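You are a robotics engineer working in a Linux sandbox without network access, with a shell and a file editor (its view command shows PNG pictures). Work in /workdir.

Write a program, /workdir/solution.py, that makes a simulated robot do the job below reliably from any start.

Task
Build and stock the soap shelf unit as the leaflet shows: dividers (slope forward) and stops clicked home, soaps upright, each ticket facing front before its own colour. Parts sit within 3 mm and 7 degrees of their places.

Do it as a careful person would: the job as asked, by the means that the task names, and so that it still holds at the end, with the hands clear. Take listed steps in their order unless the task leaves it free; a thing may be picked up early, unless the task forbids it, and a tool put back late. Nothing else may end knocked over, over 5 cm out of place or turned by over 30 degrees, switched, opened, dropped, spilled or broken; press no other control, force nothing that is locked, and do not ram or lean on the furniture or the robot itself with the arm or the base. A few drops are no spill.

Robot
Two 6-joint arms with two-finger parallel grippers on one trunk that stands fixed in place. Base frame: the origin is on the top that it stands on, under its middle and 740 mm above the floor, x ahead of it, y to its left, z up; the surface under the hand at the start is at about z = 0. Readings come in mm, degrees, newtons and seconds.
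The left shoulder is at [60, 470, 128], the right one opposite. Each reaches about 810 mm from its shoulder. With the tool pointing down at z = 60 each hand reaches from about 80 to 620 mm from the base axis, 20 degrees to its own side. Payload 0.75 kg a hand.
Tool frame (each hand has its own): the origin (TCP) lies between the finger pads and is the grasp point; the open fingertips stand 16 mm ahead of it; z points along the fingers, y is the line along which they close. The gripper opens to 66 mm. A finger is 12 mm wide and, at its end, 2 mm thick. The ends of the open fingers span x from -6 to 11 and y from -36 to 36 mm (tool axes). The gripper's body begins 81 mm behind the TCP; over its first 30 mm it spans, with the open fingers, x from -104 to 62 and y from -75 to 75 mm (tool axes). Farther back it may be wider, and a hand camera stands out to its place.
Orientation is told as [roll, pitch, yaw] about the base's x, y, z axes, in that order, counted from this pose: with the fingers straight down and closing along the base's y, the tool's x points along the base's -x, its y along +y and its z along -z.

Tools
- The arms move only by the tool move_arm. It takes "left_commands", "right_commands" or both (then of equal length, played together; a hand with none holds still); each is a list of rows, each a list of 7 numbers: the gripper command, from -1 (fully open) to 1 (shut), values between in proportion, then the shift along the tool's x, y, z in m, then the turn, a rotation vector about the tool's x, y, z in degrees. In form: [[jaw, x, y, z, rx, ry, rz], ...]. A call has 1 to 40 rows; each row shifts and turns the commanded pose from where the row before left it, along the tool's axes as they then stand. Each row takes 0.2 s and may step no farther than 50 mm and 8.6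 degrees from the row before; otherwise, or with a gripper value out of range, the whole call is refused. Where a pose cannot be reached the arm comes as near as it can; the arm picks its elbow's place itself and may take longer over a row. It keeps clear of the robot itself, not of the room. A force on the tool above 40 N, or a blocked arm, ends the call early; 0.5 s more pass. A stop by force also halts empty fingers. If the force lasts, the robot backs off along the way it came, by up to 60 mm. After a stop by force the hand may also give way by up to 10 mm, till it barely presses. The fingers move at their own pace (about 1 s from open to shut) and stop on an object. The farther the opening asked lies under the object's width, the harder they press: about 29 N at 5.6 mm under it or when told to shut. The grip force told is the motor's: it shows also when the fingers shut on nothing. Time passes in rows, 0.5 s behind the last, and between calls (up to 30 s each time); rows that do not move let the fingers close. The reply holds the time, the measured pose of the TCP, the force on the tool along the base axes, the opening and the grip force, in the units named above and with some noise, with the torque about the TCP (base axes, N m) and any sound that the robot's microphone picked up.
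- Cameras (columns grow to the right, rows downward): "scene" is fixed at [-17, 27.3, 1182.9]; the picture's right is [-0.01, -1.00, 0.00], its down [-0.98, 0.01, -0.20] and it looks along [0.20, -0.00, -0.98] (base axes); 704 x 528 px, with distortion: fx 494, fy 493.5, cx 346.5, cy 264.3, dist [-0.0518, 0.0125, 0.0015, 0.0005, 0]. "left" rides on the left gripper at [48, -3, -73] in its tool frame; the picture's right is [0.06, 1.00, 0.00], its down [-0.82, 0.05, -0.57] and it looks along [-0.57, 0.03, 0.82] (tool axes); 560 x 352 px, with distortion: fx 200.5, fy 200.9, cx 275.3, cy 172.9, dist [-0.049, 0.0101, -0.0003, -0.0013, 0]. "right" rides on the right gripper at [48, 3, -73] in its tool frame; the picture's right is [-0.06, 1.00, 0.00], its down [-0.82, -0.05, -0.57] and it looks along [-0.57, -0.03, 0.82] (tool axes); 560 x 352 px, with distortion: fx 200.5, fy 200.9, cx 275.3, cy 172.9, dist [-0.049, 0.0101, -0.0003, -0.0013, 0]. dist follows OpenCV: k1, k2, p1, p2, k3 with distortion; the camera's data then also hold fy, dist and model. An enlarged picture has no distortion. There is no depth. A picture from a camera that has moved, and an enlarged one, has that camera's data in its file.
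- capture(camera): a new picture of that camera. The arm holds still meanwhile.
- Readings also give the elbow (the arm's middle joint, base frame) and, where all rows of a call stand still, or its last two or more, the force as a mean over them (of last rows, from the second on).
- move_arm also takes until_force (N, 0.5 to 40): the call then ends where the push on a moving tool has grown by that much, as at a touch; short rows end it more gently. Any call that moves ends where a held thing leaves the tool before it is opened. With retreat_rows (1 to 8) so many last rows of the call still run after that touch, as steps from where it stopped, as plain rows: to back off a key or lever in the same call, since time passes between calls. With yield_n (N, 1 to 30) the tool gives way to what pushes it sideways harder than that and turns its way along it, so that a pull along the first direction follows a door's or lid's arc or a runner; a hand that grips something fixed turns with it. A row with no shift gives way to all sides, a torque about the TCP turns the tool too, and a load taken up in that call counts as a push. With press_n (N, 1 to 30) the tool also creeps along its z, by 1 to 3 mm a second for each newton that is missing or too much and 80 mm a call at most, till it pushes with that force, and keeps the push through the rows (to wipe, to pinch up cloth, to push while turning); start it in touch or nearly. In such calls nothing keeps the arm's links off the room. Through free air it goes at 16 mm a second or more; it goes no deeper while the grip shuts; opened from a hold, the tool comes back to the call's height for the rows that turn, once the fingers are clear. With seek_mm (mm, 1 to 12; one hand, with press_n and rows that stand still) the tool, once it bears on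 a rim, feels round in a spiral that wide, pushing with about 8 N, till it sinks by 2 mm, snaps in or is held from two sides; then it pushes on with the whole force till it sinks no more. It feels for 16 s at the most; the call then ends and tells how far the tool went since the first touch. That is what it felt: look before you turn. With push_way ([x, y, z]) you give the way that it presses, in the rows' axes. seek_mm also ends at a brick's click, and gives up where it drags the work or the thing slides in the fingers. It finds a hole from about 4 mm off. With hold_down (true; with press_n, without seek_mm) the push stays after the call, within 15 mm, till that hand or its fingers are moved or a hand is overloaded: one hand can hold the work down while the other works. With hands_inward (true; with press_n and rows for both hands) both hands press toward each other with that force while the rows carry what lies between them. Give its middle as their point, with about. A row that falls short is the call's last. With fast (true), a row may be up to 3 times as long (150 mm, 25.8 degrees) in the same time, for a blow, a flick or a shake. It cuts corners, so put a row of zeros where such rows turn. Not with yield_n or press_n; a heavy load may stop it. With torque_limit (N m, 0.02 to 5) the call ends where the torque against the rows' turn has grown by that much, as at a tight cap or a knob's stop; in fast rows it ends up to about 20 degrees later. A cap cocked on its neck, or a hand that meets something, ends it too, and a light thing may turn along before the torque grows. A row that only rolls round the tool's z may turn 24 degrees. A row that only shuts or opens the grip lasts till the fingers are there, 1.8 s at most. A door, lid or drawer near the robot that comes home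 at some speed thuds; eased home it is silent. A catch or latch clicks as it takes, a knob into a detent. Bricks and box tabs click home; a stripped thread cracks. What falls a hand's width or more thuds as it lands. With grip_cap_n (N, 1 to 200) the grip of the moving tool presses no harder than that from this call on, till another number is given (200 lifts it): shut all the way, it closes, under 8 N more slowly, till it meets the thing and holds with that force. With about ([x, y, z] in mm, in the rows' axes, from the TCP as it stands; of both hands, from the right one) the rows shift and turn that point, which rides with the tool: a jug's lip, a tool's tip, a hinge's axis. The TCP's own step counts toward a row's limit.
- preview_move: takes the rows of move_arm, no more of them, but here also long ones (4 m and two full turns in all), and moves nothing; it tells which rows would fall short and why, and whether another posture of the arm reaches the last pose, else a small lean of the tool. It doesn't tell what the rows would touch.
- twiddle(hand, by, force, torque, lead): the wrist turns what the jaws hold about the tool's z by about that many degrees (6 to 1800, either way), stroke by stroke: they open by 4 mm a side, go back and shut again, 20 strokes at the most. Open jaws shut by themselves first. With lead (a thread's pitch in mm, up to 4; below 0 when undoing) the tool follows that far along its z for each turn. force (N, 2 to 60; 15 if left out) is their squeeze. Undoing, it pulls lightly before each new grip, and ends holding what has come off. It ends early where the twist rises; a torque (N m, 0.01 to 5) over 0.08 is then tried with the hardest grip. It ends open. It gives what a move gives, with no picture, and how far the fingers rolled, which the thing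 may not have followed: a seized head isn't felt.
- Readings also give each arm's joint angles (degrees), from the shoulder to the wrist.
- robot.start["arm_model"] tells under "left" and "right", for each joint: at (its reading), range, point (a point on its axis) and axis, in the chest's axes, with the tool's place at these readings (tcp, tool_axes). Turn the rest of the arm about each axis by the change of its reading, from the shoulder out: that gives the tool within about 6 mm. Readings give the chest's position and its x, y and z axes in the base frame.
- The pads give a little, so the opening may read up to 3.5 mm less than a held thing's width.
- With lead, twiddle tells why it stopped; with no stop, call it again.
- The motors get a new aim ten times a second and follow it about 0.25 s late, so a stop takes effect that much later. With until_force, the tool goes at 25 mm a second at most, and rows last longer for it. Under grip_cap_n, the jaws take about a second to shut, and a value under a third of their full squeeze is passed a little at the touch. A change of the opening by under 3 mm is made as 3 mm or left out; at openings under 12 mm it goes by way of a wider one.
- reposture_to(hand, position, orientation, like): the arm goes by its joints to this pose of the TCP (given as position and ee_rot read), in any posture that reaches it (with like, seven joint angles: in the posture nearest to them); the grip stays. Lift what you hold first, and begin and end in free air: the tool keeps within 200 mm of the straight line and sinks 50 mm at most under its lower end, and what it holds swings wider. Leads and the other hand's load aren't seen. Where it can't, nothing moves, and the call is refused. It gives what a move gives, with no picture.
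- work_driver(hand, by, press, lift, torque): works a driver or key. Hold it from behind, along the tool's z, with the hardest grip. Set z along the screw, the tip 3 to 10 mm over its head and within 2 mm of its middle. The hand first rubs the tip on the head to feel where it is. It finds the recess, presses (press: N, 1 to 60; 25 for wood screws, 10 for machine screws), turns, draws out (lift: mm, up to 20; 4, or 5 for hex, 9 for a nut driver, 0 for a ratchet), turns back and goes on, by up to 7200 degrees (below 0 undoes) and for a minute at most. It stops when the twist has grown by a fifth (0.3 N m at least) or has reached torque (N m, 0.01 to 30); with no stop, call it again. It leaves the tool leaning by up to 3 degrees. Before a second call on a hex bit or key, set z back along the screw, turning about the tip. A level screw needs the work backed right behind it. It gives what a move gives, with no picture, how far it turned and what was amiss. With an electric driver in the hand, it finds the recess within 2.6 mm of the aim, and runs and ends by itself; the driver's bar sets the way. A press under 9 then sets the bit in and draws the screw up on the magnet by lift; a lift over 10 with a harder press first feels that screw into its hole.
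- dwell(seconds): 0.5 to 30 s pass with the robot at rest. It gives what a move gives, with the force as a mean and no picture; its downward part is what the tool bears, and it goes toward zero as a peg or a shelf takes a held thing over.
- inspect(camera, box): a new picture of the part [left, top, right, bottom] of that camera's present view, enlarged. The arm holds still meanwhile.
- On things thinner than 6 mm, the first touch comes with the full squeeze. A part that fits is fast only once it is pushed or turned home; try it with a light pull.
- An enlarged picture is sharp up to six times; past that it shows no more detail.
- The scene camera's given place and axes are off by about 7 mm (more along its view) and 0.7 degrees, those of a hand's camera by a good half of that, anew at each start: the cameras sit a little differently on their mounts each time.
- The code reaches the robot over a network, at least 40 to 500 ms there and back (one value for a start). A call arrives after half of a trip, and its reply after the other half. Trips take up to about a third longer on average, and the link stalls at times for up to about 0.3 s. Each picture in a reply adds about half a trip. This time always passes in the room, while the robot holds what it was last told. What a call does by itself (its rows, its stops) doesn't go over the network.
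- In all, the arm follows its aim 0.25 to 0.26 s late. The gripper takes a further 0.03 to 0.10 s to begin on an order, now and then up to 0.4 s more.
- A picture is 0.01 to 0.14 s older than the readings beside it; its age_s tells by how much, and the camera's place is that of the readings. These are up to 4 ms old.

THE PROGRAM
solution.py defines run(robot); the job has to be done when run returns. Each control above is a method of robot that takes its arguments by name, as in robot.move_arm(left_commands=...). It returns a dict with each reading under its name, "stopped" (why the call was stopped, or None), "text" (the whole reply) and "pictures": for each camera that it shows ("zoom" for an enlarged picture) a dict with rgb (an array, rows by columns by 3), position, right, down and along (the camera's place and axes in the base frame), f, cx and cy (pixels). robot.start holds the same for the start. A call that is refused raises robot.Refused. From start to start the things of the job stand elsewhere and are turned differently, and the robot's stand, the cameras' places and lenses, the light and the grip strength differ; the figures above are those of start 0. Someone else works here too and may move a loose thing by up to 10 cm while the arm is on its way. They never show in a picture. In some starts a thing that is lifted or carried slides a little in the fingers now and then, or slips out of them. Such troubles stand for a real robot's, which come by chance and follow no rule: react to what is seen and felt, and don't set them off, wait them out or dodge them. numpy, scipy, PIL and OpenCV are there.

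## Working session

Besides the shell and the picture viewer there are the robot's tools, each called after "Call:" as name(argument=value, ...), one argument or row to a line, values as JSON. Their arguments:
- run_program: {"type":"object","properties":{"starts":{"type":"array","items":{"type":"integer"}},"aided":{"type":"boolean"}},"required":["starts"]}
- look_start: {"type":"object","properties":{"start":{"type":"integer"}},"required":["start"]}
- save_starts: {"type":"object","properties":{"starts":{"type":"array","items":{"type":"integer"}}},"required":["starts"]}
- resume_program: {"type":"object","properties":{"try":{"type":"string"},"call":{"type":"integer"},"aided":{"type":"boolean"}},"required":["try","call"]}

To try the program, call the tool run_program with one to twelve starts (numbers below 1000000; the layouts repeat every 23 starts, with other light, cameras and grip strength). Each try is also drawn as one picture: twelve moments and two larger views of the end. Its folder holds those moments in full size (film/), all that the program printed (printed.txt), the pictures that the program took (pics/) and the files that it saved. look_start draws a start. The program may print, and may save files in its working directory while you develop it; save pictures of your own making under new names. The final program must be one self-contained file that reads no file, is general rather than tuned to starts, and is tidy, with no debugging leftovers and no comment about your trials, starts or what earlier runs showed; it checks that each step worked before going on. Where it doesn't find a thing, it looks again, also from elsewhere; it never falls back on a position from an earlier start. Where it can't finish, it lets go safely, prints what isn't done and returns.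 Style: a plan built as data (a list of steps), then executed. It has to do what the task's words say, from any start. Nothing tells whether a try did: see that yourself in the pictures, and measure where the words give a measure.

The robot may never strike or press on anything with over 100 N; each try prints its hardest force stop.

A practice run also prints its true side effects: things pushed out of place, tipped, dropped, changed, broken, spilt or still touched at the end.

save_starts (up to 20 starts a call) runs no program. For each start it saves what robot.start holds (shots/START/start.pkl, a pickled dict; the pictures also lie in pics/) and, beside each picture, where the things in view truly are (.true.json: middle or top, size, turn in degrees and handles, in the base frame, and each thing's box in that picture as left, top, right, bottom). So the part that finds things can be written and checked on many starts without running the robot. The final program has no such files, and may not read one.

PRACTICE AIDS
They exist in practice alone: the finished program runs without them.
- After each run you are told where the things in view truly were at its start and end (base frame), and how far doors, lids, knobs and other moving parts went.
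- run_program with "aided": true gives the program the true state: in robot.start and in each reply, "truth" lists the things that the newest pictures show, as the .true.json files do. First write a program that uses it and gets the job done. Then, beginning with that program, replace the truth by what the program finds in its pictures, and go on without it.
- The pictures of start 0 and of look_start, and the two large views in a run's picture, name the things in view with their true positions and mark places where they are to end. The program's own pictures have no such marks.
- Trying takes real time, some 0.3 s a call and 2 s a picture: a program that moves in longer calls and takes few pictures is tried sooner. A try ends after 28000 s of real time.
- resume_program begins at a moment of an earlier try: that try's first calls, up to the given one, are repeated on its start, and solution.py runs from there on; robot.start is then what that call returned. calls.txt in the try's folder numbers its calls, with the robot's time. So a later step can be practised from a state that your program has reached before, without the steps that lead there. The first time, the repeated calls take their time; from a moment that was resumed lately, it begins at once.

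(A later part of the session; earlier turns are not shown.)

```bash
cd /workdir && for f in runs/0{22,24,26,29,32,37,39,50}_*/log.txt; do grep -H -B8 -A4 -E "push 34" $f | grep -E "height|push 34|seat|go |!!" | sed -e 's/runs.//' -e 's/.log.txt//' | cut -c1-110; done | head -190
```

```text
024_start46- 124   176   go [-1.4  0.1 -3.8 -0.2  0.   0.1]
024_start46- 130   183   !! stopped in row 2 (right hand): the force on the tool passed its limit at 40 N (the
024_start46: 130   183   push 34 [0.1 0.1 0.3 0.  0.1 0. ] [2.7 2.1 0.6]
024_start46- 131   184   seat False (0, 0) 3.35
024_start46- 132   185   go [-1.4 -2.4 -8.2 -1.   0.5  0. ]
024_start46- 133   186   go [-1.1 -2.4 -8.5 -1.1  0.7  0. ]
024_start46- 152   203   go [-1.7 -1.  -4.8 -0.4  0.   0. ]
024_start46- 158   209   !! stopped in row 2 (right hand): the force on the tool passed its limit at 40 N (the
024_start46: 158   209   push 34 [0.1 0.  0.2 0.  0.1 0. ] [1.1 1.6 1.3]
024_start46- 159   210   seat False (0, 0) 3.92
024_start46- 160   211   go [-1.  -0.5 -0.7 -0.2 -0.2  0.3]
024_start46- 161   213   go [-0.1 -0.6 -0.7  0.1  0.   0.2]
024_start46- 180   230   go [-1.8  0.2 -2.9 -0.3  0.1  0. ]
024_start46- 186   236   !! stopped in row 2 (right hand): the force on the tool passed its limit at 40 N (the
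024_start46: 186   236   push 34 [ 0.7 -0.1  1.8  0.1  0.1  0.1] [-0.4 -0.2 -0.1]
024_start46- 187   237   seat False (0, 2) 1.86
024_start46- 188   238   go [-0.1 -0.5 -2.1 -0.4  0.   0.1]
024_start46- 189   240   go [ 0.2  0.  -1.8  0.  -0.3  0. ]
024_start46- 208   257   go [-1.9  0.2 -2.7 -0.3  0.2  0. ]
024_start46- 214   263   !! stopped in row 2 (right hand): the force on the tool passed its limit at 40 N (the
024_start46: 214   263   push 34 [ 0.9 -0.1  1.5  0.1  0.2  0. ] [-0.5 -1.  -1. ]
024_start46- 215   264   seat False (0, -2) 1.47
024_start46- 216   265   go [-0.1 -0.1 -0.9 -0.2 -0.1  0.3]
024_start46- 217   267   go [ 0.2  0.3 -0.2  0.1 -0.1  0. ]
024_start46- 329   370   go [-1.8  0.  -3.5 -0.3  0.2  0.1]
024_start46- 335   376   !! stopped in row 2 (right hand): the force on the tool passed its limit at 40 N (the
024_start46: 335   376   push 34 [0.5 0.  0.3 0.1 0.1 0. ] [0.7 1.3 0.6]
024_start46- 336   377   seat False (0, 0) 1.98
024_start46- 337   379   go [-0.4 -0.1  0.1 -0.2  0.3 -0.1]
024_start46- 338   380   go [ 0.4 -0.8  1.3 -0.3  0.1  0.1]
024_start46- 338   380 TROUBLE carry_out a divider does not go into its place
024_start46- 435   482   go [-2.2  0.  -3.4 -0.5  0.4 -0.3]
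024_start46- 441   488   !! stopped in row 2 (right hand): the force on the tool passed its limit at 40 N (the
024_start46: 441   488   push 34 [0.5 0.1 0.8 0.1 0.1 0. ] [0.1 1.  1.8]
024_start46- 442   489   seat False (0, -2) 0.71
024_start46- 443   491   go [-2.9 -3.1 -9.  -1.1  0.7  0.1]
024_start46- 444   492   go [-2.1 -2.5 -9.7 -1.   0.8  0. ]
024_start46- 510   553   go [-1.9  0.  -2.1 -0.2 -0.2  0.1]
024_start46- 516   559   !! stopped in row 2 (right hand): the force on the tool passed its limit at 40 N (the
024_start46: 516   559   push 34 [0.5 0.  1.1 0.  0.2 0. ] [-0.8 -0.9 -0.7]
024_start46- 517   560   seat False (0, 4) 1.01
024_start46- 518   561   go [-0.3  0.6 -1.2 -0.1 -0.3  0.3]
024_start46- 519   562   go [-0.1  0.8 -0.3  0.2 -0.5  0.1]
024_start46- 539   581   go [-1.3  0.1 -3.9 -0.3  0.1  0.2]
024_start46- 544   586   !! stopped in row 2 (right hand): the force on the tool passed its limit at 40 N (the
024_start46- 545   587   !! stopped in row 3 (right hand): the force on the tool passed its limit at 40 N (the
024_start46: 545   587   push 34 [0.7 0.1 2.  0.2 0.2 0.1] [-1.9 -2.  -1.1]
024_start46- 546   588   seat False (0, -4) -1.24
024_start46- 547   589   go [-0.6  0.7 -0.6  0.   0.2  0. ]
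024_start46- 548   591   go [ 0.3 -0.2  0.4  0.1 -0.1  0.2]
024_start46- 728   798   go [-3.  -0.1 -2.3  0.1  0.5  0.3]
024_start46- 734   804   !! stopped in row 2 (left hand): the force on the tool passed its limit at 40 N (the 
024_start46: 734   804   push 34 [ 0.  -0.1 -0.4  0.   0.   0. ] [-1.1  0.3  0.2]
024_start46- 735   805   seat False (0, 2) 3.46
024_start46- 736   806   go [ -2.5   4.4 -14.8   1.7   0.4   0. ]
024_start46- 737   807   go [-1.6  3.8 -5.4  1.1  0.1  0.3]
024_start46- 828   891   go [-1.8  1.2 -5.3  0.3  0.4  0.2]
024_start46- 834   898   !! stopped in row 2 (left hand): the force on the tool passed its limit at 40 N (the 
024_start46: 834   898   push 34 [ 0.2  0.   0.1 -0.1 -0.1  0.1] [-1.3  2.1  0.2]
024_start46- 835   898   seat False (0, 4) 1.03
024_start46- 836   900   go [-0.4 -0.5  0.  -0.1  0.   0.1]
024_start46- 837   901   go [-0.3  0.1 -0.1  0.   0.1  0.1]
024_start46- 879   940   go [-3.5  0.1 -0.9  0.   0.3  0.4]
024_start46- 885   946   !! stopped in row 2 (left hand): the force on the tool passed its limit at 40 N (the 
024_start46: 885   946   push 34 [ 0.1 -0.2 -0.4  0.  -0.1  0.1] [-0.3  2.3  0.5]
024_start46- 886   947   seat False (0, 0) 1.46
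024_start46- 887   948   go [ 0.   0.1  0.9  0.2 -0.1  0.2]
024_start46- 888   950   go [ 0.7  0.7 -0.2  0.3  0.   0.1]
024_start46- 888   950 TROUBLE carry_out a divider does not go into its place
024_start46- 939  1007   go [-1.   0.8 -4.4  0.2  0.3  0.4]
024_start46- 944  1012   !! stopped in row 2 (left hand): the force on the tool passed its limit at 40 N (the 
024_start46: 945  1013   push 34 [ 0.   0.2  0.5  0.1  0.1 -0.1] [  5.7 -19.   33.8]
024_start46- 946  1014   seat False (0, 0) 1.69
024_start46- 947  1016   go [ -1.4   3.1 -14.6   1.9   0.6   0.2]
024_start46- 948  1017   go [ 0.1  2.8 -9.2  1.4  0.2  0.2]
024_start46-1061  1121   go [-0.7  0.1 -5.   0.2  0.3  0.2]
024_start46-1066  1126   !! stopped in row 2 (left hand): the force on the tool passed its limit at 40 N (the 
024_start46-1067  1127   !! stopped in row 3 (left hand): the force on the tool passed its limit at 40 N (the 
024_start46:1067  1127   push 34 [ 0.1 -0.1  0.   0.   0.  -0.2] [ 0.5 -0.7  1.1]
024_start46-1068  1128   seat False (0, 4) 0.13
024_start46-1069  1130   go [-0.4  0.7 -0.5  0.2  0.   0. ]
024_start46-1070  1131   go [-0.5  1.4 -0.4  0.2  0.  -0.1]
024_start46-1089  1148   go [-0.3  0.8 -4.5  0.2  0.1  0.1]
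024_start46-1095  1154   !! stopped in row 2 (left hand): the force on the tool passed its limit at 40 N (the 
024_start46:1095  1154   push 34 [ 0.  -0.1 -0.5  0.  -0.1  0.1] [-0.6  1.5  0.7]
024_start46-1096  1155   seat False (0, -4) 0.44
024_start46-1097  1156   go [-0.7 -0.2 -0.8 -0.1  0.   0.1]
024_start46-1098  1158   go [-1.   0.3 -0.8  0.   0.1 -0.2]
024_start46-1816  1906   go [-2.3 -0.4 -2.1 -0.3  0.   0.1]
024_start46-1821  1911   !! stopped in row 2 (right hand): the force on the tool passed its limit at 40 N (the
024_start46:1822  1912   push 34 [ 0.   0.   0.1  0.  -0.1 -0.1] [ 0.8 -0.1 32.7]
024_start46-1823  1913   seat False (0, 0) 2.41
024_start46-1824  1914   go [ -3.4  -4.3 -11.1  -1.6   0.7   0.1]
024_start46-1825  1916   go [-2.2 -2.2 -2.8 -0.6  0.2  0.1]
024_start46-1845  1934   go [-0.8 -0.5 -4.5 -0.4  0.2 -0.2]
024_start46-1851  1940   !! stopped in row 2 (right hand): the force on the tool passed its limit at 40 N (the
024_start46:1851  1940   push 34 [ 0.3 -0.2  0.7  0.1  0.2  0.1] [-0.2 -0.6 -0.5]
024_start46-1852  1941   seat False (0, 0) -1.01
024_start46-1853  1942   go [-1.1 -0.2 -4.4 -0.4  0.3  0.2]
024_start46-1854  1944   go [-0.4 -0.1 -2.6 -0.2  0.1  0. ]
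024_start46-1896  1982   go [-2.4 -0.1 -2.9 -0.3  0.1  0. ]
024_start46:1902  1988   push 34 [ 0.3  0.1  0.   0.1  0.  -0.2] [-0.4  0.  36.5]
024_start46-1903  1989   seat False (0, -2) -0.33
024_start46-1904  1991   go [-0.9  0.   0.7 -0.1 -0.2 -0.1]
024_start46-1905  1992   go [-0.3  0.   0.6  0.1 -0.2  0. ]
024_start46-1924  2009   go [-1.8  0.8 -4.2 -0.1  0.1  0.3]
024_start46:1930  2015   push 34 [3.8 0.4 1.1 0.5 0.4 0.1] [ 2.6  2.5 32.1]
024_start46-1931  2016   seat False (1.5, 0) -4.12
024_start46-1932  2018   go [-1.5  0.3  0.3  0.1  0.   0.3]
024_start46-1933  2020   go [-1.2 -0.8 -0.3 -0.1  0.1  0.2]
026_start62- 248   472   go [-0.3  0.2 -4.1  0.2  0.1  0.1]
026_start62: 254   480   push 34 [-0.4 -0.3  2.7 -0.1 -0.2  0. ] [ 2.  -4.3 35.3]
026_start62- 255   481   seat False (0, 0) -3.11
026_start62- 256   484   go [0.2 0.7 3.7 0.2 0.2 0.1]
026_start62- 257   486   go [-1.2 -0.1  2.6  0.2  0.1  0.2]
026_start63- 437   791   go [-2.   0.8 -2.8 -0.2  0.3 -0.3]
026_start63: 443   798   push 34 [ 0.   0.1  0.  -0.1 -0.1 -0.3] [ 6.1  9.8 31.8]
026_start63- 444   799   seat False (0, -2) 0.12
026_start63- 445   801   go [-0.3 -0.5  0.6  0.  -0.3  0.1]
026_start63- 446   804   go [ 0.  -1.2  0.5 -0.2 -0.1 -0.2]
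026_start63- 457   825   go [-0.9  1.1 -4.9 -0.3  0.1 -0.1]
026_start63- 463   832   !! None snap []
026_start63: 463   832   push 34 [ 0.   0.1  0.5  0.1 -0.1  0. ] [ 8.5 10.7 29.7]
026_start63- 464   833   seat True (1.5, 0) -0.51
026_start63- 466   836   go [ 0.2  0.9  0.6 -0.2  0.1 -0.2]
032_start88- 241   388   go [-0.2  0.7 -2.9  0.2  0.3  0.1]
032_start88- 243   389   height 5.19 -> 5.25
032_start88: 248   395   push 34 [ 0.1  0.1  0.1  0.   0.  -0.1] [ 3.8 -5.5 35.4]
032_start88- 249   397   seat False (0, 0) 4.18
032_start88- 250   398   go [-0.1  2.6  0.4 -0.1  0.2 -0.1]
032_start88- 251   400   go [ 1.1  1.   0.5  0.2 -0.1  0. ]
032_start88- 261   418   go [ 0.3  1.1 -0.7  0.   0.   0. ]
032_start88- 263   419   height 2.54 -> 2.51
032_start88: 268   425   push 34 [0.  0.  0.1 0.  0.  0.1] [  4.8 -12.   36.9]
032_start88- 269   426   seat False (0, 2) 2.31
032_start88- 270   428   go [ 1.   0.1 -0.3 -0.2  0.2  0.2]
032_start88- 271   430   go [-0.7  1.3  0.4 -0.2  0.1  0.1]
032_start88- 281   448   go [-0.1 -0.7 -0.7  0.   0.1  0.2]
032_start88- 283   449   height 2.27 -> 2.52
032_start88: 288   455   push 34 [ 0.   0.   0.7  0.   0.  -0.1] [ 4.3 -9.  35.2]
032_start88- 289   456   seat False (0, -2) 1.70
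032_start88- 290   458   go [ 0.  -0.2  0.3  0.2  0.1  0.3]
032_start88- 291   460   go [ 1.1 -0.5  1.   0.2  0.1  0.3]
037_start106-  73   118   height 2.87 -> 5.30
037_start106-  78   123   !! None snap []
037_start106:  78   123   push 34 [1.4 0.1 5.4 0.2 0.4 0.2] [ 0.8  2.2 22.3]
037_start106-  79   124   seat True (0, 0) -2.95
037_start106-  81   128   go [ 1.   0.8  2.3  0.3 -0.3  0.1]
037_start107- 230   392   height 1.20 -> 0.33
037_start107- 235   398   !! stopped in row 2 (left hand): the force on the tool passed its limit at 40 N (the
037_start107: 235   398   push 34 [ 0.2  0.2 -0.3 -0.1  0.  -0.1] [-3.7  7.7 -1.9]
037_start107- 236   399   seat False (0, 0) 1.32
037_start107- 237   401   !! None pop []
037_start107- 237   401   go [ -2.6   3.9 -10.2   1.1   0.4  -0.2]
037_start107- 238   403   go [-2.1  2.9 -9.6  1.7  0.3 -0.3]
050_start142- 255   396   go [ 0.4  0.6 -0.3  0.1  0.3  0. ]
050_start142- 257   397   height 1.05 -> 0.45
050_start142: 262   403   push 34 [0.1 0.1 0.4 0.  0.  0. ] [ 3.1 -7.9 33.9]
050_start142- 263   404   seat False (0, 0) -0.28
050_start142- 264   405   go [ 2.2 -5.1 13.  -1.4 -0.4  0.1]
050_start142- 265   407   !! None pop []
050_start142- 265   407   go [ 1.6 -0.2  3.6 -0.1 -0.2  0.1]
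050_start148-  90   151   go [0.2 0.1 0.  0.2 0.1 0. ]
050_start148-  92   152   height 0.16 -> -0.15
050_start148:  97   158   push 34 [ 0.  -0.1  0.2  0.   0.   0. ] [ 6.8  7.8 35.6]
050_start148-  98   159   seat False (0, 0) -1.26
050_start148-  99   161   go [ 1.7  0.7  2.4  0.4 -0.5  0.1]
050_start148- 100   162   go [ 0.2  0.   1.9  0.3 -0.2 -0.3]
```

```bash
cd /workdir && grep -B14 -A3 " pop " runs/037_start107/log.txt | cut -c1-150; cat src/h_room.py
```

```text
 226   389   go [ 0.6  0.5 -0.4  0.3  0.1  0.1]
 227   389   fit left base [-0.1  0.2 -0.2  0.   0.1 -0.1] 461 0.62
 227   389   settle 0 [0.3 0.  0.7 0.3 0.  0.1] -> [0.3 0.  0.7 0.3 0.  0.1]
 228   391   go [0.2 0.4 0.  0.1 0.1 0. ]
 229   392   push 5 [ 0.4 -0.3  1.3  0.   0.   0. ] [ 2.1 -5.8 10.9]
 230   392   fit left base [-0.1 -0.2 -0.2  0.  -0.1  0.1] 416 0.67
 230   392   height 1.20 -> 0.33
 231   394   push 12 [ 0.  -0.3  0.  -0.1  0.   0. ] [-3.2  9.6 14.2]
 232   395   push 18 [-0.1 -0.1  0.   0.   0.   0. ] [ 1.5 -2.2 22.7]
 233   396   push 24 [-0.1  0.   0.1  0.   0.   0.1] [  6.8 -17.8  34.8]
 234   397   push 29 [0.  0.  0.1 0.  0.  0. ] [  5.6 -12.7  36.9]
 235   398   !! stopped in row 2 (left hand): the force on the tool passed its limit at 40 N (the readings are from after the stop); the commanded pos
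 235   398   push 34 [ 0.2  0.2 -0.3 -0.1  0.  -0.1] [-3.7  7.7 -1.9]
 236   399   seat False (0, 0) 1.32
 237   401   !! None pop []
 237   401   go [ -2.6   3.9 -10.2   1.1   0.4  -0.2]
 238   403   go [-2.1  2.9 -9.6  1.7  0.3 -0.3]
 241   409   fit left base [-1.6  1.4  0.2  0.   0.1  0. ] 566 0.64
# ---------------------------------------------------------------- what stands where

@dataclass(eq=False)
class Part:
    """A part with its holder (a fixture, a hand or the table) and its frame in the holder's."""
    shape: Shape
    holder: str
    pose: np.ndarray
    home: bool = False

    @property
    def upright(self):
        return self.pose[2, 2] > 0.9

    def is_near(self, pose):
        """Whether a frame in the holder's has its middle about where the part's is, and rests in the same way."""
        middles = apply(self.pose, self.shape.middle) - apply(pose, self.shape.middle)
        return np.linalg.norm(middles) < 12 and abs(self.pose[2, :3] @ pose[2, :3]) > 0.9


FIXTURES = {"base": BASE, "rack": RACK}
HOLDERS = ("base", "rack", "table")
HERE = np.eye(4)
CAUGHT_ON_RIM = [frame((0, 3 * end, 4.5), turn(0, 10 * end)) for end in (-1, 1)]
BACKDROP = (block((-900, 900), (-900, 900), (300, 350), "table", edges=False), HERE)


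def racked_parts():
    rows = [(DIVIDER, x, 0.0) for x in RACK_DIVIDER_XS]
    rows += [(FRONT_STOP, RACK_FRONT_STOP_X, y) for y in LANES]
    rows += [(BACK_STOP, RACK_BACK_STOP_X, y) for y in LANES]
    rows += [(TICKETS[colour], 0.0, y) for colour, y in zip(("orange", "green", "pink"), LANES)]
    return [Part(shape, "rack", flat(x, y, 0, RACK_FLOOR)) for shape, x, y in rows]


def keep_outs(rack):
    """Room left to the other kit beside the rack, the camera's pole and the arms' feet."""
    def space(xs, ys, zs):
        return block(xs, ys, zs, "table", spacing=1e3)

    kit = [(space((-50, 330), (112, 250), (0, 94)), rack), (space((-50, 330), (138, 700), (0, 122)), rack)]
    pole = [(space((-25, 25), (-25, 25), (0, 1200)), HERE), (space((-45, 45), (-45, 45), (0, 25)), HERE)]
    feet = [(space((-100, 115), (y - 55, y + 55), (0, 160)), HERE) for y in (-470, 470)]
    return kit + pole + feet


class Room:
    """The robot's picture of the bench, kept up to date from its cameras."""

    def __init__(self, robot):
        self.link = Link(robot)
        self.survey = Survey(robot.start)
        self.arms = {side: Arm(self.link, self.survey, side) for side in SIDES}
        self.parts = racked_parts()
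        self.surroundings = []

    def partner(self, arm):
        return next(other for other in self.arms.values() if other is not arm)

    def frame_of(self, holder):
        if holder in self.arms:
            return self.arms[holder].tool
        return self.survey.fixture(holder) if holder in FIXTURES else HERE

    def pose_of(self, part):
        return self.frame_of(part.holder) @ part.pose

    def occupant(self, holder, pose):
        return next((part for part in self.parts if part.holder == holder and distance(part.pose, pose) < 12), None)

    def spares(self, shape):
        """The parts of a shape that stand somewhere and are not yet home."""
        return [part for part in self.parts if part.shape is shape and part.holder in HOLDERS and not part.home]

    def lose(self, part):
        """Forget where a part is."""
        if part.holder in self.arms:
            self.arms[part.holder].load = None
        self.parts.remove(part)

    def bodies_on(self, holder, without=None):
        """A holder's own body and its parts, in the holder's frame."""
        own = [(FIXTURES[holder], HERE)] if holder in FIXTURES else []
        return own + [body for part in self.parts if part.holder == holder and part is not without
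                      for body in placed(part.shape, part.pose)]

    def bodies(self, holders=HOLDERS, without=None):
        return [body for holder in holders if holder in self.survey.fixtures or holder not in FIXTURES
                for body in moved(self.frame_of(holder), self.bodies_on(holder, without))]

    def obstacles(self, without=None):
        return Obstacles([(TABLE, HERE)] + self.bodies(without=without) + self.surroundings)

    def hand_screens(self, camera, without=None):
        """A hand's fingers and what they hold, and the other arm unless it is parked, in that hand's camera."""
        if camera not in self.arms:
            return []
        arm = self.arms[camera]
        bodies = fingers(arm.width) + self.bodies_on(camera, without)
        if not (other := self.partner(arm)).parked:
            bodies += moved(inverse(arm.tool), other.bodies(other.q) + self.bodies([other.side], without))
        return moved(inverse(self.survey.mount(camera)), bodies)

    def capture(self, camera):
        picture = Picture(self.link.call("capture", camera=camera)["pictures"][camera])
        if camera in self.arms:
            self.arms[camera].q = self.survey.stance(camera, picture)[0]
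        return picture

    def zoom(self, camera, picture, points, margin=6):
        """An enlarged picture of the points (camera's frame) of a wide one."""
        pixels = picture.project(points)
        low = np.clip(pixels.min(0) - margin, 0, picture.size - 24)
        high = np.clip(pixels.max(0) + margin, low + 24, picture.size)
        reply = self.link.call("inspect", camera=camera, box=[int(v) for v in (*low, *high)])
        return Picture(reply["pictures"]["zoom"])

    def zoom_on(self, camera, wide, solid, pose, margin):
        return self.zoom(camera, wide, apply(inverse(self.survey.camera(camera, wide)) @ pose, solid.corners), margin)

    def fit_fixture(self, camera, picture, name, near=None):
        """Fit a fixture with its parts, beginning where it is expected or at a frame in the room."""
        guess, doubt = self.survey.predict(camera, picture, name)
        others = self.bodies([holder for holder in HOLDERS if holder != name])
        scenery = [(TABLE, HERE)] + moved(inverse(self.frame_of(name)), others)
        start = None if near is None else inverse(self.survey.camera(camera, picture)) @ near
        return fit_edges(picture, guess, 4 * doubt, self.bodies_on(name), scenery, self.hand_screens(camera),
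                         reaches_for(picture, guess, doubt), start)

    def fit_part(self, camera, picture, part, doubt, pose=None):
        """Fit one part, expected at a frame in the room; the fit's frame is given in the room, too."""
        pose, view = self.pose_of(part) if pose is None else pose, self.survey.camera(camera, picture)
        scenery = moved(inverse(self.pose_of(part)), [(TABLE, HERE)] + self.bodies(without=part))
        guess = inverse(view) @ pose
        fit = fit_edges(picture, guess, doubt, placed(part.shape, HERE), scenery, self.hand_screens(camera, part))
        return replace(fit, pose=view @ fit.pose)

    def fit_resting(self, camera, picture, part, pose, shift, rise=1.2, lean=0.15):
        """Fit a part that may have shifted and turned on what it rests on, from a frame in the room."""
        level = inverse(pose) @ frame(apply(pose, part.shape.middle))
        doubt = carried(spread((shift, shift, rise), (lean, lean, shift)), level)
        return self.fit_part(camera, picture, part, doubt, pose)

    def fit_slotted(self, camera, wide, part, seat):
        """Fit a plate at its seat, a frame in the room. It has caught on the slot's rim only if it plainly slants."""
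        picture = self.zoom_on(camera, wide, part.shape.solids[0], seat, 14)
        doubt, fits = spread((0.5, 1.0, 1.5), (3.0, 1.5, 0.7)), []
        for lie in (HERE, *CAUGHT_ON_RIM):
            fit = self.fit_part(camera, picture, part, doubt, seat @ lie)
            level = abs(untwist(inverse(seat) @ fit.pose)[3]) < 5
            fits.append((fit.share + 0.15, replace(fit, pose=seat)) if level else (fit.share, fit))
        return max(fits, key=lambda scored: scored[0])[1]

    def agreements(self, camera, picture, part, poses):
        """How well a coloured part, at each of some frames in the room, accounts for its colour there (0 to 1)."""
        seen, colour = inverse(self.survey.camera(camera, picture)), part.shape.material
        corners = picture.project(np.vstack([apply(seen @ pose, part.shape.solids[0].corners) for pose in poses]))
        margin = 0.2 * np.ptp(corners, axis=0).max()
        low, high = np.maximum(corners.min(0) - margin, 0), np.minimum(corners.max(0) + margin, picture.size - 1)
        pixels = np.stack(np.meshgrid(*np.linspace(low, high, 48 if len(poses) == 1 else 80).T), -1).reshape(-1, 2)
        rays, like = unit(picture.rays(pixels)), picture.sample(pixels, picture.likeness[colour])
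        other, beyond = cast(rays, moved(seen, self.bodies(without=part)) + self.hand_screens(camera, part))
        plain = ~np.isin(beyond // 2 * 2, [TONE_INDEX[name] for name in (colour, "wood", "unsure")])
        due, scores = np.maximum(like, 1 - 0.7 * picture.sample(pixels, picture.glare)), []
        for pose in poses:
            own, tones = cast(rays, placed(part.shape, seen @ pose))
            inside = (own < other) & (tones // 2 == TONE_INDEX[colour] // 2)
            outside = ~inside & ((own < other) | plain)
            scores.append(np.sum(like * inside) / (np.sum(due * inside + like * outside) + 20))
        return np.array(scores) * np.all(high > low)

    def agreement(self, camera, picture, part, pose):
        return self.agreements(camera, picture, part, [pose])[0]

    def shows(self, camera, picture, part, fit):
        """Whether a part's fit is good enough to say that it is there."""
        if part.shape.kind != "soap":
            return fit.share > 0.4
        return fit.share > 0.4 and fit.share + self.agreement(camera, picture, part, fit.pose) > 1

    def fit_held(self, side, picture, held):
        """Fit the soap in a hand, with its frames given in the tool. It has slid only if that fits plainly better."""
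        arm, mount = self.arms[side], self.survey.mount(side)
        part, view, up = arm.load, self.survey.camera(side, picture), arm.tool[2, :3]
        pinch = inverse(held) @ frame(PINCH, turn(1, math.degrees(math.atan2(up[0], up[2]))))
        scenery = moved(inverse(view @ inverse(mount) @ held), [(TABLE, HERE)] + self.bodies())
        model, screens = placed(part.shape, HERE), self.hand_screens(side, part)

        def fit_within(guess, doubt):
            return fit_edges(picture, guess, carried(doubt, pinch), model, scenery, screens)

        pose = fit_within(inverse(mount) @ held, spread((0.05, 0.7, 0.05), (0.3, 0.05, 0.6))).pose
        kept, slid = (fit_within(pose, spread((1.5, 0.15, 4.0), (0.1, 2.5, 0.1)) * scale) for scale in (0.03, 1))
        fit = slid if slid.proof > max(kept.proof + 0.2, 0.55) else kept
        return replace(fit, pose=mount @ fit.pose)

    def find_held(self, side, picture):
        """The frame in the tool at which a picture shows the soap in a hand. If it is not about where it was,
        it is sought by its colour among the ways in which it has room to have slid and swivelled."""
        arm = self.arms[side]
        part, tool = arm.load, arm.tool

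        def judged(guess):
            fit = self.fit_held(side, picture, guess)
            return fit.proof / 2 + self.agreement(side, picture, part, tool @ fit.pose), fit.pose

        score, held = judged(part.pose)
        if score > 1.1:
            return held
        along, across, pinched = held[:3, 2], np.cross(held[:3, 2], (0, 1, 0)), apply(inverse(held), PINCH)[2]
        ways = [(shift, 0) for shift in range(-20, 21, 4) if shift] + [(0, angle) for angle in range(-72, 73, 6)]
        guesses = [swivelled(shifted(held, (pinched - z) * along + shift * across), angle)
                   for z in np.arange(14, part.shape.height + 7, 4) for shift, angle in ways]
        poses, obstacles = [tool @ guess for guess in guesses], self.obstacles()
        likeliest = (guesses[rank] for rank in np.argsort(-self.agreements(side, picture, part, poses))
                     if obstacles.clearance(placed(part.shape, poses[rank]), 0) > -8)
        candidates = [(score + 0.15, held), *map(judged, itertools.islice(likeliest, 8))]
        return max(candidates, key=lambda scored: scored[0])[1]

    def find_across(self, side, part, name):
        """The frame in the tool at which the other hand sees a held plate, against a fixture that both hands see.
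        Such a view is rough, so only a plain slide or swivel counts."""
        fixture, wide = self.look(part.holder, name)[0], self.capture(side)
        corners = [apply(self.frame_of(name), FIXTURES[name].corners),
                   apply(self.pose_of(part), part.shape.solids[0].corners)]
        picture = self.zoom(side, wide, apply(inverse(self.survey.camera(side, wide)), np.vstack(corners)))
        ground = self.fit_fixture(side, picture, name)
        if ground.share < 0.33:
            return part.pose
        self.survey.add(side, picture, name, ground)
        tool = self.survey.camera(side, picture) @ ground.pose @ inverse(fixture) @ self.frame_of(part.holder)
        pinch = inverse(part.pose) @ frame(PINCH)

        def fit_within(slide, swivel, angle):
            doubt = carried(spread((slide, 0.5, slide), (0.3, swivel, 0.3)), pinch)
            return self.fit_part(side, picture, part, doubt, tool @ swivelled(part.pose, angle))

        kept, slid = fit_within(0.8, 1.5, 0), [fit_within(4, 3, angle) for angle in (0, -12, 12, -24, 24)]
        fit = max([kept] + slid, key=lambda fit: fit.proof + 0.15 * (fit is kept))
        x, _, z, _, angle, _ = untwist(inverse(tool @ frame(PINCH)) @ fit.pose @ pinch)
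        plain = fit.proof > 0.5 and (math.hypot(x, z) > 2.5 or abs(angle) > 4.5)
        return shifted(swivelled(part.pose, angle), (x, 0, z)) if plain else part.pose

    def find_fingers(self, side):
        """Whether a hand's camera finds its fingertips, which tell how it sits on the hand."""
        model, mount = fingers(self.arms[side].width, FINGER_SEEN), self.survey.mount(side)
        tips = np.concatenate([apply(pose, solid.corners[solid.corners[:, 2] > 0]) for solid, pose in model])
        picture = self.zoom(side, self.capture(side), apply(inverse(mount), tips), 40)
        guess, doubt = self.survey.predict(side, picture, "fingers")

        def fit_from(near):
            start = search_edges(picture, near, visible_edges(picture, near, model, [BACKDROP], []), doubt)
            return fit_edges(picture, guess, doubt, model, [BACKDROP], [], (10, 6, 4, 3, 2, 2), start)

        fits = [fit_from(guess @ frame(shift)) for shift in itertools.product((-5, 0, 5), repeat=3)]
        fit = max(fits, key=lambda fit: fit.seen)
        if fit.share > 0.8:
            self.survey.add(side, picture, "fingers", fit)
        return fit.share > 0.8

    def look(self, side, name):
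        """The frame of a fixture (or the table) as this hand's camera sees it now, and the picture."""
        picture = self.capture(side)
        if name not in FIXTURES:
            return HERE, picture
        fit = self.fit_fixture(side, picture, name)
        if fit.share < 0.33:
            raise Trouble(f"the {name} is not where it was")
        self.survey.add(side, picture, name, fit)
        return self.survey.camera(side, picture) @ fit.pose, picture

    def first_look(self, side):
        """Find the base in the picture of a hand camera that is still far off; its lanes look alike."""
        picture, base = self.capture(side), self.survey.fixture("base")
        view, grid = inverse(base) @ self.survey.camera(side, picture), Grid((-140, -180), (140, 180), 2)
        _, match = find_base(picture, view, grid, np.arange(-12, 13, 2), 70, self.hand_screens(side))
        fits = [self.fit_fixture(side, picture, "base", base @ match @ flat(0, y)) for y in LANES]
        fit = max(fits, key=lambda fit: fit.share * fit.seen ** 0.25)
        if fit.share < 0.55:
            raise Trouble(f"the {side} hand's camera does not find the base")
        self.survey.add(side, picture, "base", fit)

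    def confirm_fixture(self, camera, wide, name, pose=None):
        """Whether a closer look shows a fixture where it is thought to be, or else about at a new frame."""
        state = self.survey.state()
        if pose is None:
            self.survey.loosen(name, 2.0, 0.5)
        else:
            self.survey.set_fixture(name, pose)
        picture = self.zoom_on(camera, wide, FIXTURES[name], self.frame_of(name), 14)
        fit = self.fit_fixture(camera, picture, name)
        if fit.share > 0.4:
            self.survey.add(camera, picture, name, fit)
        else:
            self.survey.restore(state)
        return fit.share > 0.4

    def find_fixture(self, camera, name):
        """Whether a new picture shows a fixture: where it was, where its pattern is, or not far from where it was."""
        wide, known = self.capture(camera), name in self.survey.fixtures
        view = self.survey.camera(camera, wide)
        if known and self.confirm_fixture(camera, wide, name):
            return True
        _, pose = (find_base(wide, view, BENCH, np.arange(-20, 21, 2), screens=self.hand_screens(camera))
                   if name == "base" else find_rack(wide, view))
        guesses = [pose, self.frame_of(name)] if known else [pose]
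        return any(self.confirm_fixture(camera, wide, name, guess) for guess in guesses)

    def find_surroundings(self):
        """Note what the hands have to keep clear of around the fixtures."""
        picture = self.capture("scene")
        leaflet = find_leaflet(picture, self.survey.camera("scene", picture), self.frame_of("base"))
        self.surroundings = [(LEAFLET, leaflet)] + keep_outs(self.frame_of("rack"))

    def open_table(self, camera, picture):
        """The pixels in which loose things can be on the table."""
        view, (width, height) = self.survey.camera(camera, picture), picture.size
        pixels = np.dstack(np.meshgrid(np.arange(0.0, width, 4), np.arange(0.0, height, 4)))
        rays = picture.rays(pixels) @ view[:3, :3].T
        points = view[:3, 3] + rays * ((40 - view[2, 3]) / np.minimum(rays[..., 2:], -1e-3))
        free = (np.abs(points[..., 0] - 260) < 340) & (points[..., 1] > -680)
        free &= apply(inverse(self.frame_of("rack")), points)[..., 1] < 100
        free = cv2.resize(free.astype(np.float32), (width, height))
        for solid, pose in self.bodies((*FIXTURES, *SIDES)):
            if apply(inverse(view) @ pose, solid.corners)[:, 2].min() > 20:
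                free *= 1 - filled(outline(picture, inverse(view) @ pose, solid), picture.size)
        return free

    def soap_among(self, camera, wide, shape, guesses):
        """The soap that a closer look shows at one of some frames, if any. One that stands is likelier."""
        picture = self.zoom_on(camera, wide, shape.solids[0], guesses[0], 50) if camera == "scene" else wide
        best = (0.9, None)
        for guess in guesses:
            part = Part(shape, "table", guess)
            fit = self.fit_resting(camera, picture, part, guess, 8, rise=3)
            part.pose = slid_on_level(guess, fit.pose, shape.middle)
            score = self.agreement(camera, picture, part, fit.pose) + fit.share / 2 + 0.05 * part.upright
            best = max(best, (score, part), key=lambda scored: scored[0])
        return best[1]

    def find_soaps(self, camera):
        """Bring the soaps on the table up to date from a new picture."""
        wide = self.capture(camera)
        view, free = self.survey.camera(camera, wide), self.open_table(camera, wide)
        for colour, shape in SOAPS.items():
            unseen, new = [part for part in self.parts if part.shape is shape and part.holder == "table"], []
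            for guesses in soap_patches(wide, view, wide.likeness[colour] * free, shape):
                same = [part for part in unseen if any(map(part.is_near, guesses))]
                if same:
                    unseen.remove(same[0])
                else:
                    new.append(self.soap_among(camera, wide, shape, guesses))
            for part in filter(None, new):
                if sum(other.shape is shape for other in self.parts) >= 2 and unseen:
                    self.parts.remove(unseen.pop(int(np.argmin([distance(part.pose, other.pose) for other in unseen]))))
                self.parts.append(part)
```

```bash
cd /workdir && python3 - <<'E'
import pickle,numpy as np
L=pickle.load(open('runs/050_start142/log.pkl','rb'))
for i in (256,257,258):
    n,k,c,s=L[i]
    print(i,n,{a:b for a,b in c.items() if a not in('pictures',)})
L=pickle.load(open('runs/037_start107/log.pkl','rb'))
for i in (229,230,231):
    n,k,c,s=L[i]
    print(i,n,c.get('heard'),c.get('text'), c.get('left_position'))
E
awk '$1>=80 && $1<=125' runs/050_start148/log.txt | cut -c1-170
```

```text
256 move_arm {'stopped': None, 'time': 397.2, 'left_position': [253.9, -50.9, 40.8], 'left_ee_rot': [-1.5, -5.4, -87.5], 'left_ft_force': [3.3, -7.4, 11.2], 'left_ft_torque': [0.28, 0.08, -0.03], 'left_gripper_width': 2.9, 'left_gripper_force': 33.4, 'left_joint angles': [68.5, 42.8, 0.0, 60.4, 3.3, 72.3, -20.0], 'left_elbow': [151.0, 240.0, 308.0], 'right_position': [298.2, -519.5, 259.9], 'right_ee_rot': [-0.1, 0.1, -10.0], 'right_ft_force': [0.4, 0.2, 0.2], 'right_ft_torque': [0.05, 0.02, 0.05], 'right_gripper_width': 12.7, 'right_gripper_force': 0.0, 'right_joint angles': [-11.6, -21.5, 0.0, 105.7, -0.2, 96.0, -1.7], 'right_elbow': [7.1, -458.8, 429.2], "left joints allow a turn about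 the tool's z of": [150.0, -190.0], 'chest position': [0.2, 0.1, 128.0], 'chest axes': [[1.0, 0.0, 0.0001], [0.0, 1.0, 0.0], [-0.0001, 0.0, 1.0]]}
257 capture {'stopped': None, 'text': 'taken', 'taken': ''}
258 move_arm {'stopped': None, 'time': 398.6, 'left_position': [254.2, -51.1, 39.7], 'left_ee_rot': [-1.4, -5.4, -87.5], 'left_ft_force': [0.3, 0.9, 17.3], 'left_ft_torque': [-0.12, -0.02, -0.04], 'left_gripper_width': 2.9, 'left_gripper_force': 32.9, 'left_joint angles': [68.5, 42.8, 0.0, 60.4, 3.2, 72.1, -20.0], 'left_elbow': [151.0, 240.0, 308.0], 'right_position': [298.2, -519.5, 259.9], 'right_ee_rot': [-0.1, 0.1, -10.0], 'right_ft_force': [0.4, -0.4, 0.7], 'right_ft_torque': [0.05, 0.03, 0.05], 'right_gripper_width': 12.7, 'right_gripper_force': 0.1, 'right_joint angles': [-11.6, -21.5, 0.0, 105.7, -0.2, 96.0, -1.7], 'right_elbow': [5.9, -459.0, 429.0], "left joints allow a turn about the tool's z of": [150.0, -190.0], 'chest position': [0.2, 0.1, 128.0], 'chest axes': [[1.0, 0.0, 0.0001], [0.0, 1.0, 0.0], [-0.0001, 0.0, 1.0]]}
229 move_arm None None [251.2, -55.9, 43.8]
230 capture None taken None
231 move_arm None None [251.3, -55.8, 42.7]
  80   136   settle 1 [ 2.1  0.8  0.5  0.3 -0.1  0.2] -> [0.5 0.4 1.8 0.2 0.6 0.3]
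  83   140   jaw 0 2.90 28.40 [0.7 0.  0.2 0.1 0.  0. ]
  84   142   go [ 2.   0.9  4.7  0.3 -0.2  0. ]
  84   142   held [ 0.  -0.8  2.9  0.5  0.   0. ]
  85   146   travel [ 0.6  1.5  0.5  0.4 -0.1  0. ]
  86   146   fit right base [-1.3 -0.1  0.2  0.1  0.1  0. ] 718 0.84
  87   148   go [ 0.6 -1.4 -0.7  0.  -0.1 -0.3]
  88   148   fit right base [-0.8  0.   0.1  0.2  0.2  0. ] 604 0.93
  89   150   settle 1 [ 0.2 -1.3 -0.4  0.   0.  -0.2] -> [-0.1 -0.5 -0.1  0.2  0.   0. ]
  90   151   go [0.2 0.1 0.  0.2 0.1 0. ]
  91   152   push 5 [ 1.1 -0.3  2.3  0.2  0.2  0. ] [4.1 5.9 9.2]
  92   152   fit right base [-0.5  0.   0.3  0.1  0.1  0.1] 420 0.92
  92   152   height 0.16 -> -0.15
  93   154   push 12 [ 0.   0.2  0.1  0.  -0.1  0. ] [ 5.2  7.3 18.4]
  94   155   push 18 [ 0.1  0.1  0.  -0.1  0.   0.1] [ 7.1  8.4 27. ]
  95   156   push 24 [ 0.   0.   0.   0.  -0.1  0. ] [ 6.   7.8 31.9]
  96   157   push 29 [ 0.1  0.2  0.6 -0.1  0.   0. ] [ 6.   8.7 34.9]
  97   158   push 34 [ 0.  -0.1  0.2  0.   0.   0. ] [ 6.8  7.8 35.6]
  98   159   seat False (0, 0) -1.26
  99   161   go [ 1.7  0.7  2.4  0.4 -0.5  0.1]
 100   162   go [ 0.2  0.   1.9  0.3 -0.2 -0.3]
 103   168   fit right base [0.  0.  0.1 0.1 0.1 0. ] 730 0.86
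 105   168   fit left base [ 2.6 -0.2 -0.3 -0.1 -0.2  0.4] 753 0.97
 105   168    side divider [-0.7 -4.4  4.6 -4.8 -0.1 -0.1] 103 0.43 0.58 
 105   168    side divider [-0.1 -4.9  5.7 -5.8  0.   0. ] 143 0.51 0.52 
 105   168    side divider [-0.1  0.9  5.   5.9  0.   0. ] 141 0.50 0.51 
 105   168    side divider [-0.1 -2.   3.1 -6.   0.   0. ] 26 0.09 0.19 
 105   168    side divider [0.  5.3 1.7 0.6 0.  0. ] 21 0.10 0.33 
 105   168    side divider [ 0.  -2.2 -1.6 -5.1  0.   0. ] 25 0.07 0.19 
 105   168   ACROSS divider [ 0.  -4.4  4.6 -4.8  0.   0. ] 
 107   174   fit right base [0.  0.1 0.  0.1 0.1 0. ] 721 0.85
 108   176   go [-0.8  0.8 -1.2  0.1  0.2  0.1]
 109   176   fit right base [-0.4  0.   0.3  0.   0.1  0. ] 524 0.85
 110   177   settle 1 [-1.2  1.  -0.7  0.   0.2  0.1] -> [ 0.  -0.1 -0.6 -0.1 -0.1  0.1]
 111   179   go [ 0.2 -0.2 -1.   0.  -0.2 -0.1]
 112   180   push 5 [ 0.1 -0.3  1.3  0.1  0.   0.1] [2.8 2.7 5. ]
 113   180   fit right base [-0.4  0.2  0.4  0.1  0.2  0.1] 338 0.78
 113   180   height 2.24 -> 1.99
 114   181   !! None snap []
 114   181   push 12 [-0.3  0.4  3.   0.1  0.1  0.1] [ 5.7  6.4 10.6]
 115   182   seat True (0, 0) -1.12
 116   184   jaw 13 12.90 0.00 [0.  0.1 0.  0.  0.  0.1]
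 117   186   go [ 0.7  1.2  1.6  0.3 -0.2  0.1]
 117   186   put [0. 0. 0. 0. 0. 0.]
 117   186 STEP END divider 1 from the right
 117   186 STEP divider 2 from the right
 118   186 soaps [('g', 207, -454, 170), ('g', 227, -319, 81), ('p', 111, -205, 122), ('p', 122, -27, 131), ('o', 436, -217, 160), ('o', 62, -299, 147)]
 118   186 HOP left rack [166.   0.] -> base [ 9.1 32. ] 4/22/-0 yaw -90 7.61
 120   197   travel [-0.6 -1.5 -0.9  0.1  0.1 -0.1]
 121   197   fit left rack [-0.4  0.   0.3  0.1  0.   0. ] 811 0.88
 122   199   go [-1.3  0.2 -1.1 -0.2  0.1 -0.2]
 123   199   fit left rack [-0.2  0.   0.2  0.1  0.   0. ] 674 0.86
 124   200   settle 1 [-1.5  0.2 -0.5 -0.2  0.  -0.2] -> [ 0.3 -0.7 -0.7 -0.5 -0.3  0. ]
 125   202   go [ 1.   0.8 -1.2  0.  -0.3  0. ]
```

```bash
cd /workdir && ls runs/04[2-7]*/ | head -60; for d in runs/04[2-7]_start128; do echo == $d; cat $d/printed.txt | tail -30 | cut -c1-220; done; grep -n "def reaches_for" -A12 src/*.py; cat src/e_survey.py
```

```text
runs/043_start128/:
calls.txt
film
film.png
log.pkl
log.txt
pics
printed.txt
solution.py

runs/044_start128/:
calls.txt
film
film.png
pics
printed.txt
solution.py

runs/045_start128/:
calls.txt
film
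film.png
pics
printed.txt
solution.py

runs/046_start128/:
calls.txt
film
film.png
pics
printed.txt
solution.py

runs/047_start128/:
calls.txt
film
film.png
pics
printed.txt
solution.py
== runs/043_start128
ions))
              ~~~~~~~~~~~~~~~~~~~^^^^^^^^^^^^^^^^^^^^^^^^^^^^^^^^^^^^^^^^^^^^^^^^^^^^^^^^^^^^^^^^
  File "solution.py", line 2251, in g
    r=f(**k);_STATE['n']+=1;s._add(name,k,r);return r
                            ~~~~~~^^^^^^^^^^
  File "solution.py", line 2311, in _add1
    if _STATE['n']>=146: raise KeyError('limit')
                         ^^^^^^^^^^^^^^^^^^^^^^^
KeyError: 'limit'

== runs/044_start128
{'time': 227.1, 'stopped': 'stopped in row 2 (right hand): the force on the tool passed its limit at 45 N (the readings are from after the stop); the commanded pose is now the measured one', 'heard': None, 'right_positio
== runs/045_start128
{'time': 226.0, 'stopped': None, 'heard': None, 'right_position': [296.7, -139.9, 60.0], 'right_ee_rot': [0.1, 4.1, -0.5], 'right_ft_force': [3.4, 5.9, 35.5], 'right_ft_torque': [-0.16, 0.01, 0.12], 'right_gripper_width'
== runs/046_start128
{'time': 220.9, 'stopped': None, 'heard': 'snap', 'right_position': [296.6, -139.9, 60.5], 'right_ee_rot': [0.1, 4.2, -0.5], 'right_ft_force': [3.0, 3.3, 9.3], 'right_ft_torque': [-0.21, -0.15, 0.05], 'right_gripper_widt
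== runs/047_start128
{'time': 223.6, 'stopped': None, 'heard': None, 'right_position': [296.6, -139.8, 60.0], 'right_ee_rot': [0.1, 4.1, -0.5], 'right_ft_force': [1.3, 3.8, 25.1], 'right_ft_torque': [-0.14, 0.07, 0.07], 'right_gripper_width'
src/d_fitting.py:141:def reaches_for(picture, guess, doubt):
src/d_fitting.py-142-    """How many pixels to search on each side of an edge, round by round."""
src/d_fitting.py-143-    reach = np.clip(3 * math.sqrt(np.trace(doubt[:3, :3])) * picture.focal[0] / np.linalg.norm(guess[:3, 3]), 4, 20)
src/d_fitting.py-144-    return (reach, reach, reach / 1.5, reach / 2, 3, 2, 1.5, 1.5) if reach > 5 else (4, 3, 2, 1.5)
src/d_fitting.py-145-
src/d_fitting.py-146-
src/d_fitting.py-147-def spread(shift, angle):
src/d_fitting.py-148-    """Covariance of a frame from the spreads of its three shifts and three turns."""
src/d_fitting.py-149-    return np.diag(np.r_[np.broadcast_to(shift, 3), np.broadcast_to(angle, 3)].astype(float) ** 2)
src/d_fitting.py-150-
src/d_fitting.py-151-
src/d_fitting.py-152-def adjoint(t):
src/d_fitting.py-153-    """Matrix that carries a small motion (mm, degrees) of frame t into the frame that t is given in."""
# ---------------------------------------------------------------- calibration of arms and cameras

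SIDES = ("left", "right")


def tool_reading(reply, side):
    rotation = Rotation.from_euler("xyz", reply[side + "_ee_rot"], degrees=True).as_matrix()
    return frame(reply[side + "_position"], rotation @ DOWN)


def gravity_torques(shoulder, q):
    """Rough load on each joint from the arm's own weight, in N m."""
    tool, points, axes = chain(shoulder, q)
    masses = ((1, (points[1] + points[2]) / 2, 0.8), (2, 0.6 * points[2] + 0.4 * points[3], 0.8),
              (5, points[4] + 70 * tool[:3, 2], 1.0))
    torques = np.zeros(6)
    for last, centre, kilograms in masses:
        lever = (centre - points) / 1000
        torques[:last + 1] += (9.81 * kilograms * (axes[:, 1] * lever[:, 0] - axes[:, 0] * lever[:, 1]))[:last + 1]
    return torques


class Survey:
    """Joint offsets, camera mounts and fixture frames, estimated together from all fits so far."""

    ARM_SPREAD = [1.5, 1.5, 1.5, 4, 3, 3] + [1e-3, 0.1, 0.15, 0.3, 0.3, 1e-3] + [3, 3, 4, 0.4, 0.4, 0.4]
    UNMODELLED = spread(0.3, 0.1)
    FIRST = {"left": 0, "right": 18, "scene": 36, "base": 42, "rack": 45}

    def __init__(self, start):
        chest = np.array(start["chest position"], float)
        self.shoulders = {side: chest + start["arm_model"][side]["point"][1] for side in SIDES}
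        self.mounts = {side: inverse(tool_reading(start, side)) @ Picture(start["pictures"][side]).pose
                       for side in SIDES}
        self.doubt = np.diag(np.square(2 * self.ARM_SPREAD + [6, 6, 9, 0.6, 0.6, 0.6] + 6 * [1]))
        self.values = np.zeros(len(self.doubt))
        self.fixtures = set()
        self.fold()

    def fold(self):
        """Let the estimate as it stands replace the sightings behind it."""
        self.anchor, self.firmness, self.sightings = self.values.copy(), np.linalg.inv(self.doubt), []

    def loosen(self, name, shift, angle):
        """Allow for a fixture having moved."""
        own = self.FIRST[name] + np.arange(3)
        self.doubt[own, own] += np.square([shift, shift, angle])
        self.fold()

    def set_fixture(self, name, pose):
        self.fixtures.add(name)
        self.values[self.FIRST[name]:][:3] = pose[0, 3], pose[1, 3], yaw_of(pose)
        self.loosen(name, 25.0, 4.0)

    def state(self):
        return self.values.copy(), self.doubt.copy(), set(self.fixtures)

    def restore(self, state):
        self.values, self.doubt, self.fixtures = state
        self.fold()

    def fixture(self, name):
        return flat(*self.values[self.FIRST[name]:][:3])

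    def true_joints(self, side, q):
        own = self.values[self.FIRST[side]:]
        return q + own[:6] + own[6:12] * gravity_torques(self.shoulders[side], q)

    def tool(self, side, q):
        """Where the tool truly is when the joints read q."""
        return chain(self.shoulders[side], self.true_joints(side, q))[0]

    def joints(self, side, tool):
        """The joint readings at which the tool truly is at this frame."""
        true = joints_for(self.shoulders[side], tool)
        return 2 * true - self.true_joints(side, true)

    def mount(self, side):
        first = self.FIRST[side]
        return self.mounts[side] @ twist(self.values[first + 12:first + 18])

    def stance(self, camera, picture):
        """What the readings say of a picture's camera: its frame, or its arm's joints and their loads."""
        if camera == "scene":
            return picture.pose
        q = joints_for(self.shoulders[camera], picture.pose @ inverse(self.mounts[camera]))
        return q, gravity_torques(self.shoulders[camera], q)

    def viewpoint(self, camera, stance):
        """A camera's true frame, and how each estimated value moves it."""
        first, slopes = self.FIRST[camera], np.zeros((6, len(self.values)))
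        if camera == "scene":
            pose = stance @ twist(self.values[first:first + 6])
            slopes[:, first:first + 6] = adjoint(pose)
            return pose, slopes
        q, load = stance
        own = self.values[first:]
        tool, points, axes = chain(self.shoulders[camera], q + own[:6] + own[6:12] * load)
        pose = tool @ self.mount(camera)
        screws = np.vstack([np.radians(np.cross(points, axes)).T, axes.T])
        slopes[:, first:first + 18] = np.hstack([screws, screws * load, adjoint(pose)])
        return pose, slopes

    def camera(self, camera, picture):
        return self.viewpoint(camera, self.stance(camera, picture))[0]

    def expected(self, camera, stance, name):
        """The frame of a fixture (or of the fingers) in the camera, and its slopes."""
        if name == "fingers":
            first, slopes = self.FIRST[camera], np.zeros((6, len(self.values)))
            slopes[:, first + 12:first + 18] = -adjoint(self.mount(camera))
            return inverse(self.mount(camera)), slopes
        pose, slopes = self.viewpoint(camera, stance)
        standing, first = self.fixture(name), self.FIRST[name]
        slopes = -adjoint(inverse(standing)) @ slopes
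        slopes[:2, first:first + 2], slopes[5, first + 2] = standing[:2, :2].T, 1
        return inverse(pose) @ standing, slopes

    def predict(self, camera, picture, name):
        """The frame in the camera at which to look for a fixture (or the fingers), and its doubt."""
        pose, slopes = self.expected(camera, self.stance(camera, picture), name)
        return pose, slopes @ self.doubt @ slopes.T + self.UNMODELLED

    def add(self, camera, picture, name, fit):
        if len(self.sightings) >= 20:
            self.fold()
        floor = spread(0.15, 0.2) if name == "fingers" else self.UNMODELLED
        weight = np.linalg.solve(np.eye(6) + fit.information @ floor / 2, fit.information / 2)
        self.sightings.append((camera, self.stance(camera, picture), name, inverse(fit.pose), weight))
        self.solve(robust=False)
        self.solve(robust=True)

    def solve(self, robust):
        matrix, pull = self.firmness.copy(), self.firmness @ (self.anchor - self.values)
        for camera, stance, name, seen, weight in self.sightings:
            pose, slopes = self.expected(camera, stance, name)
            miss = untwist(seen @ pose)
            if robust:
                weight = weight / (1 + miss @ weight @ miss / 30)
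            matrix += slopes.T @ weight @ slopes
            pull -= slopes.T @ weight @ miss
        self.doubt = np.linalg.inv(matrix)
        self.values = self.values + self.doubt @ pull
```

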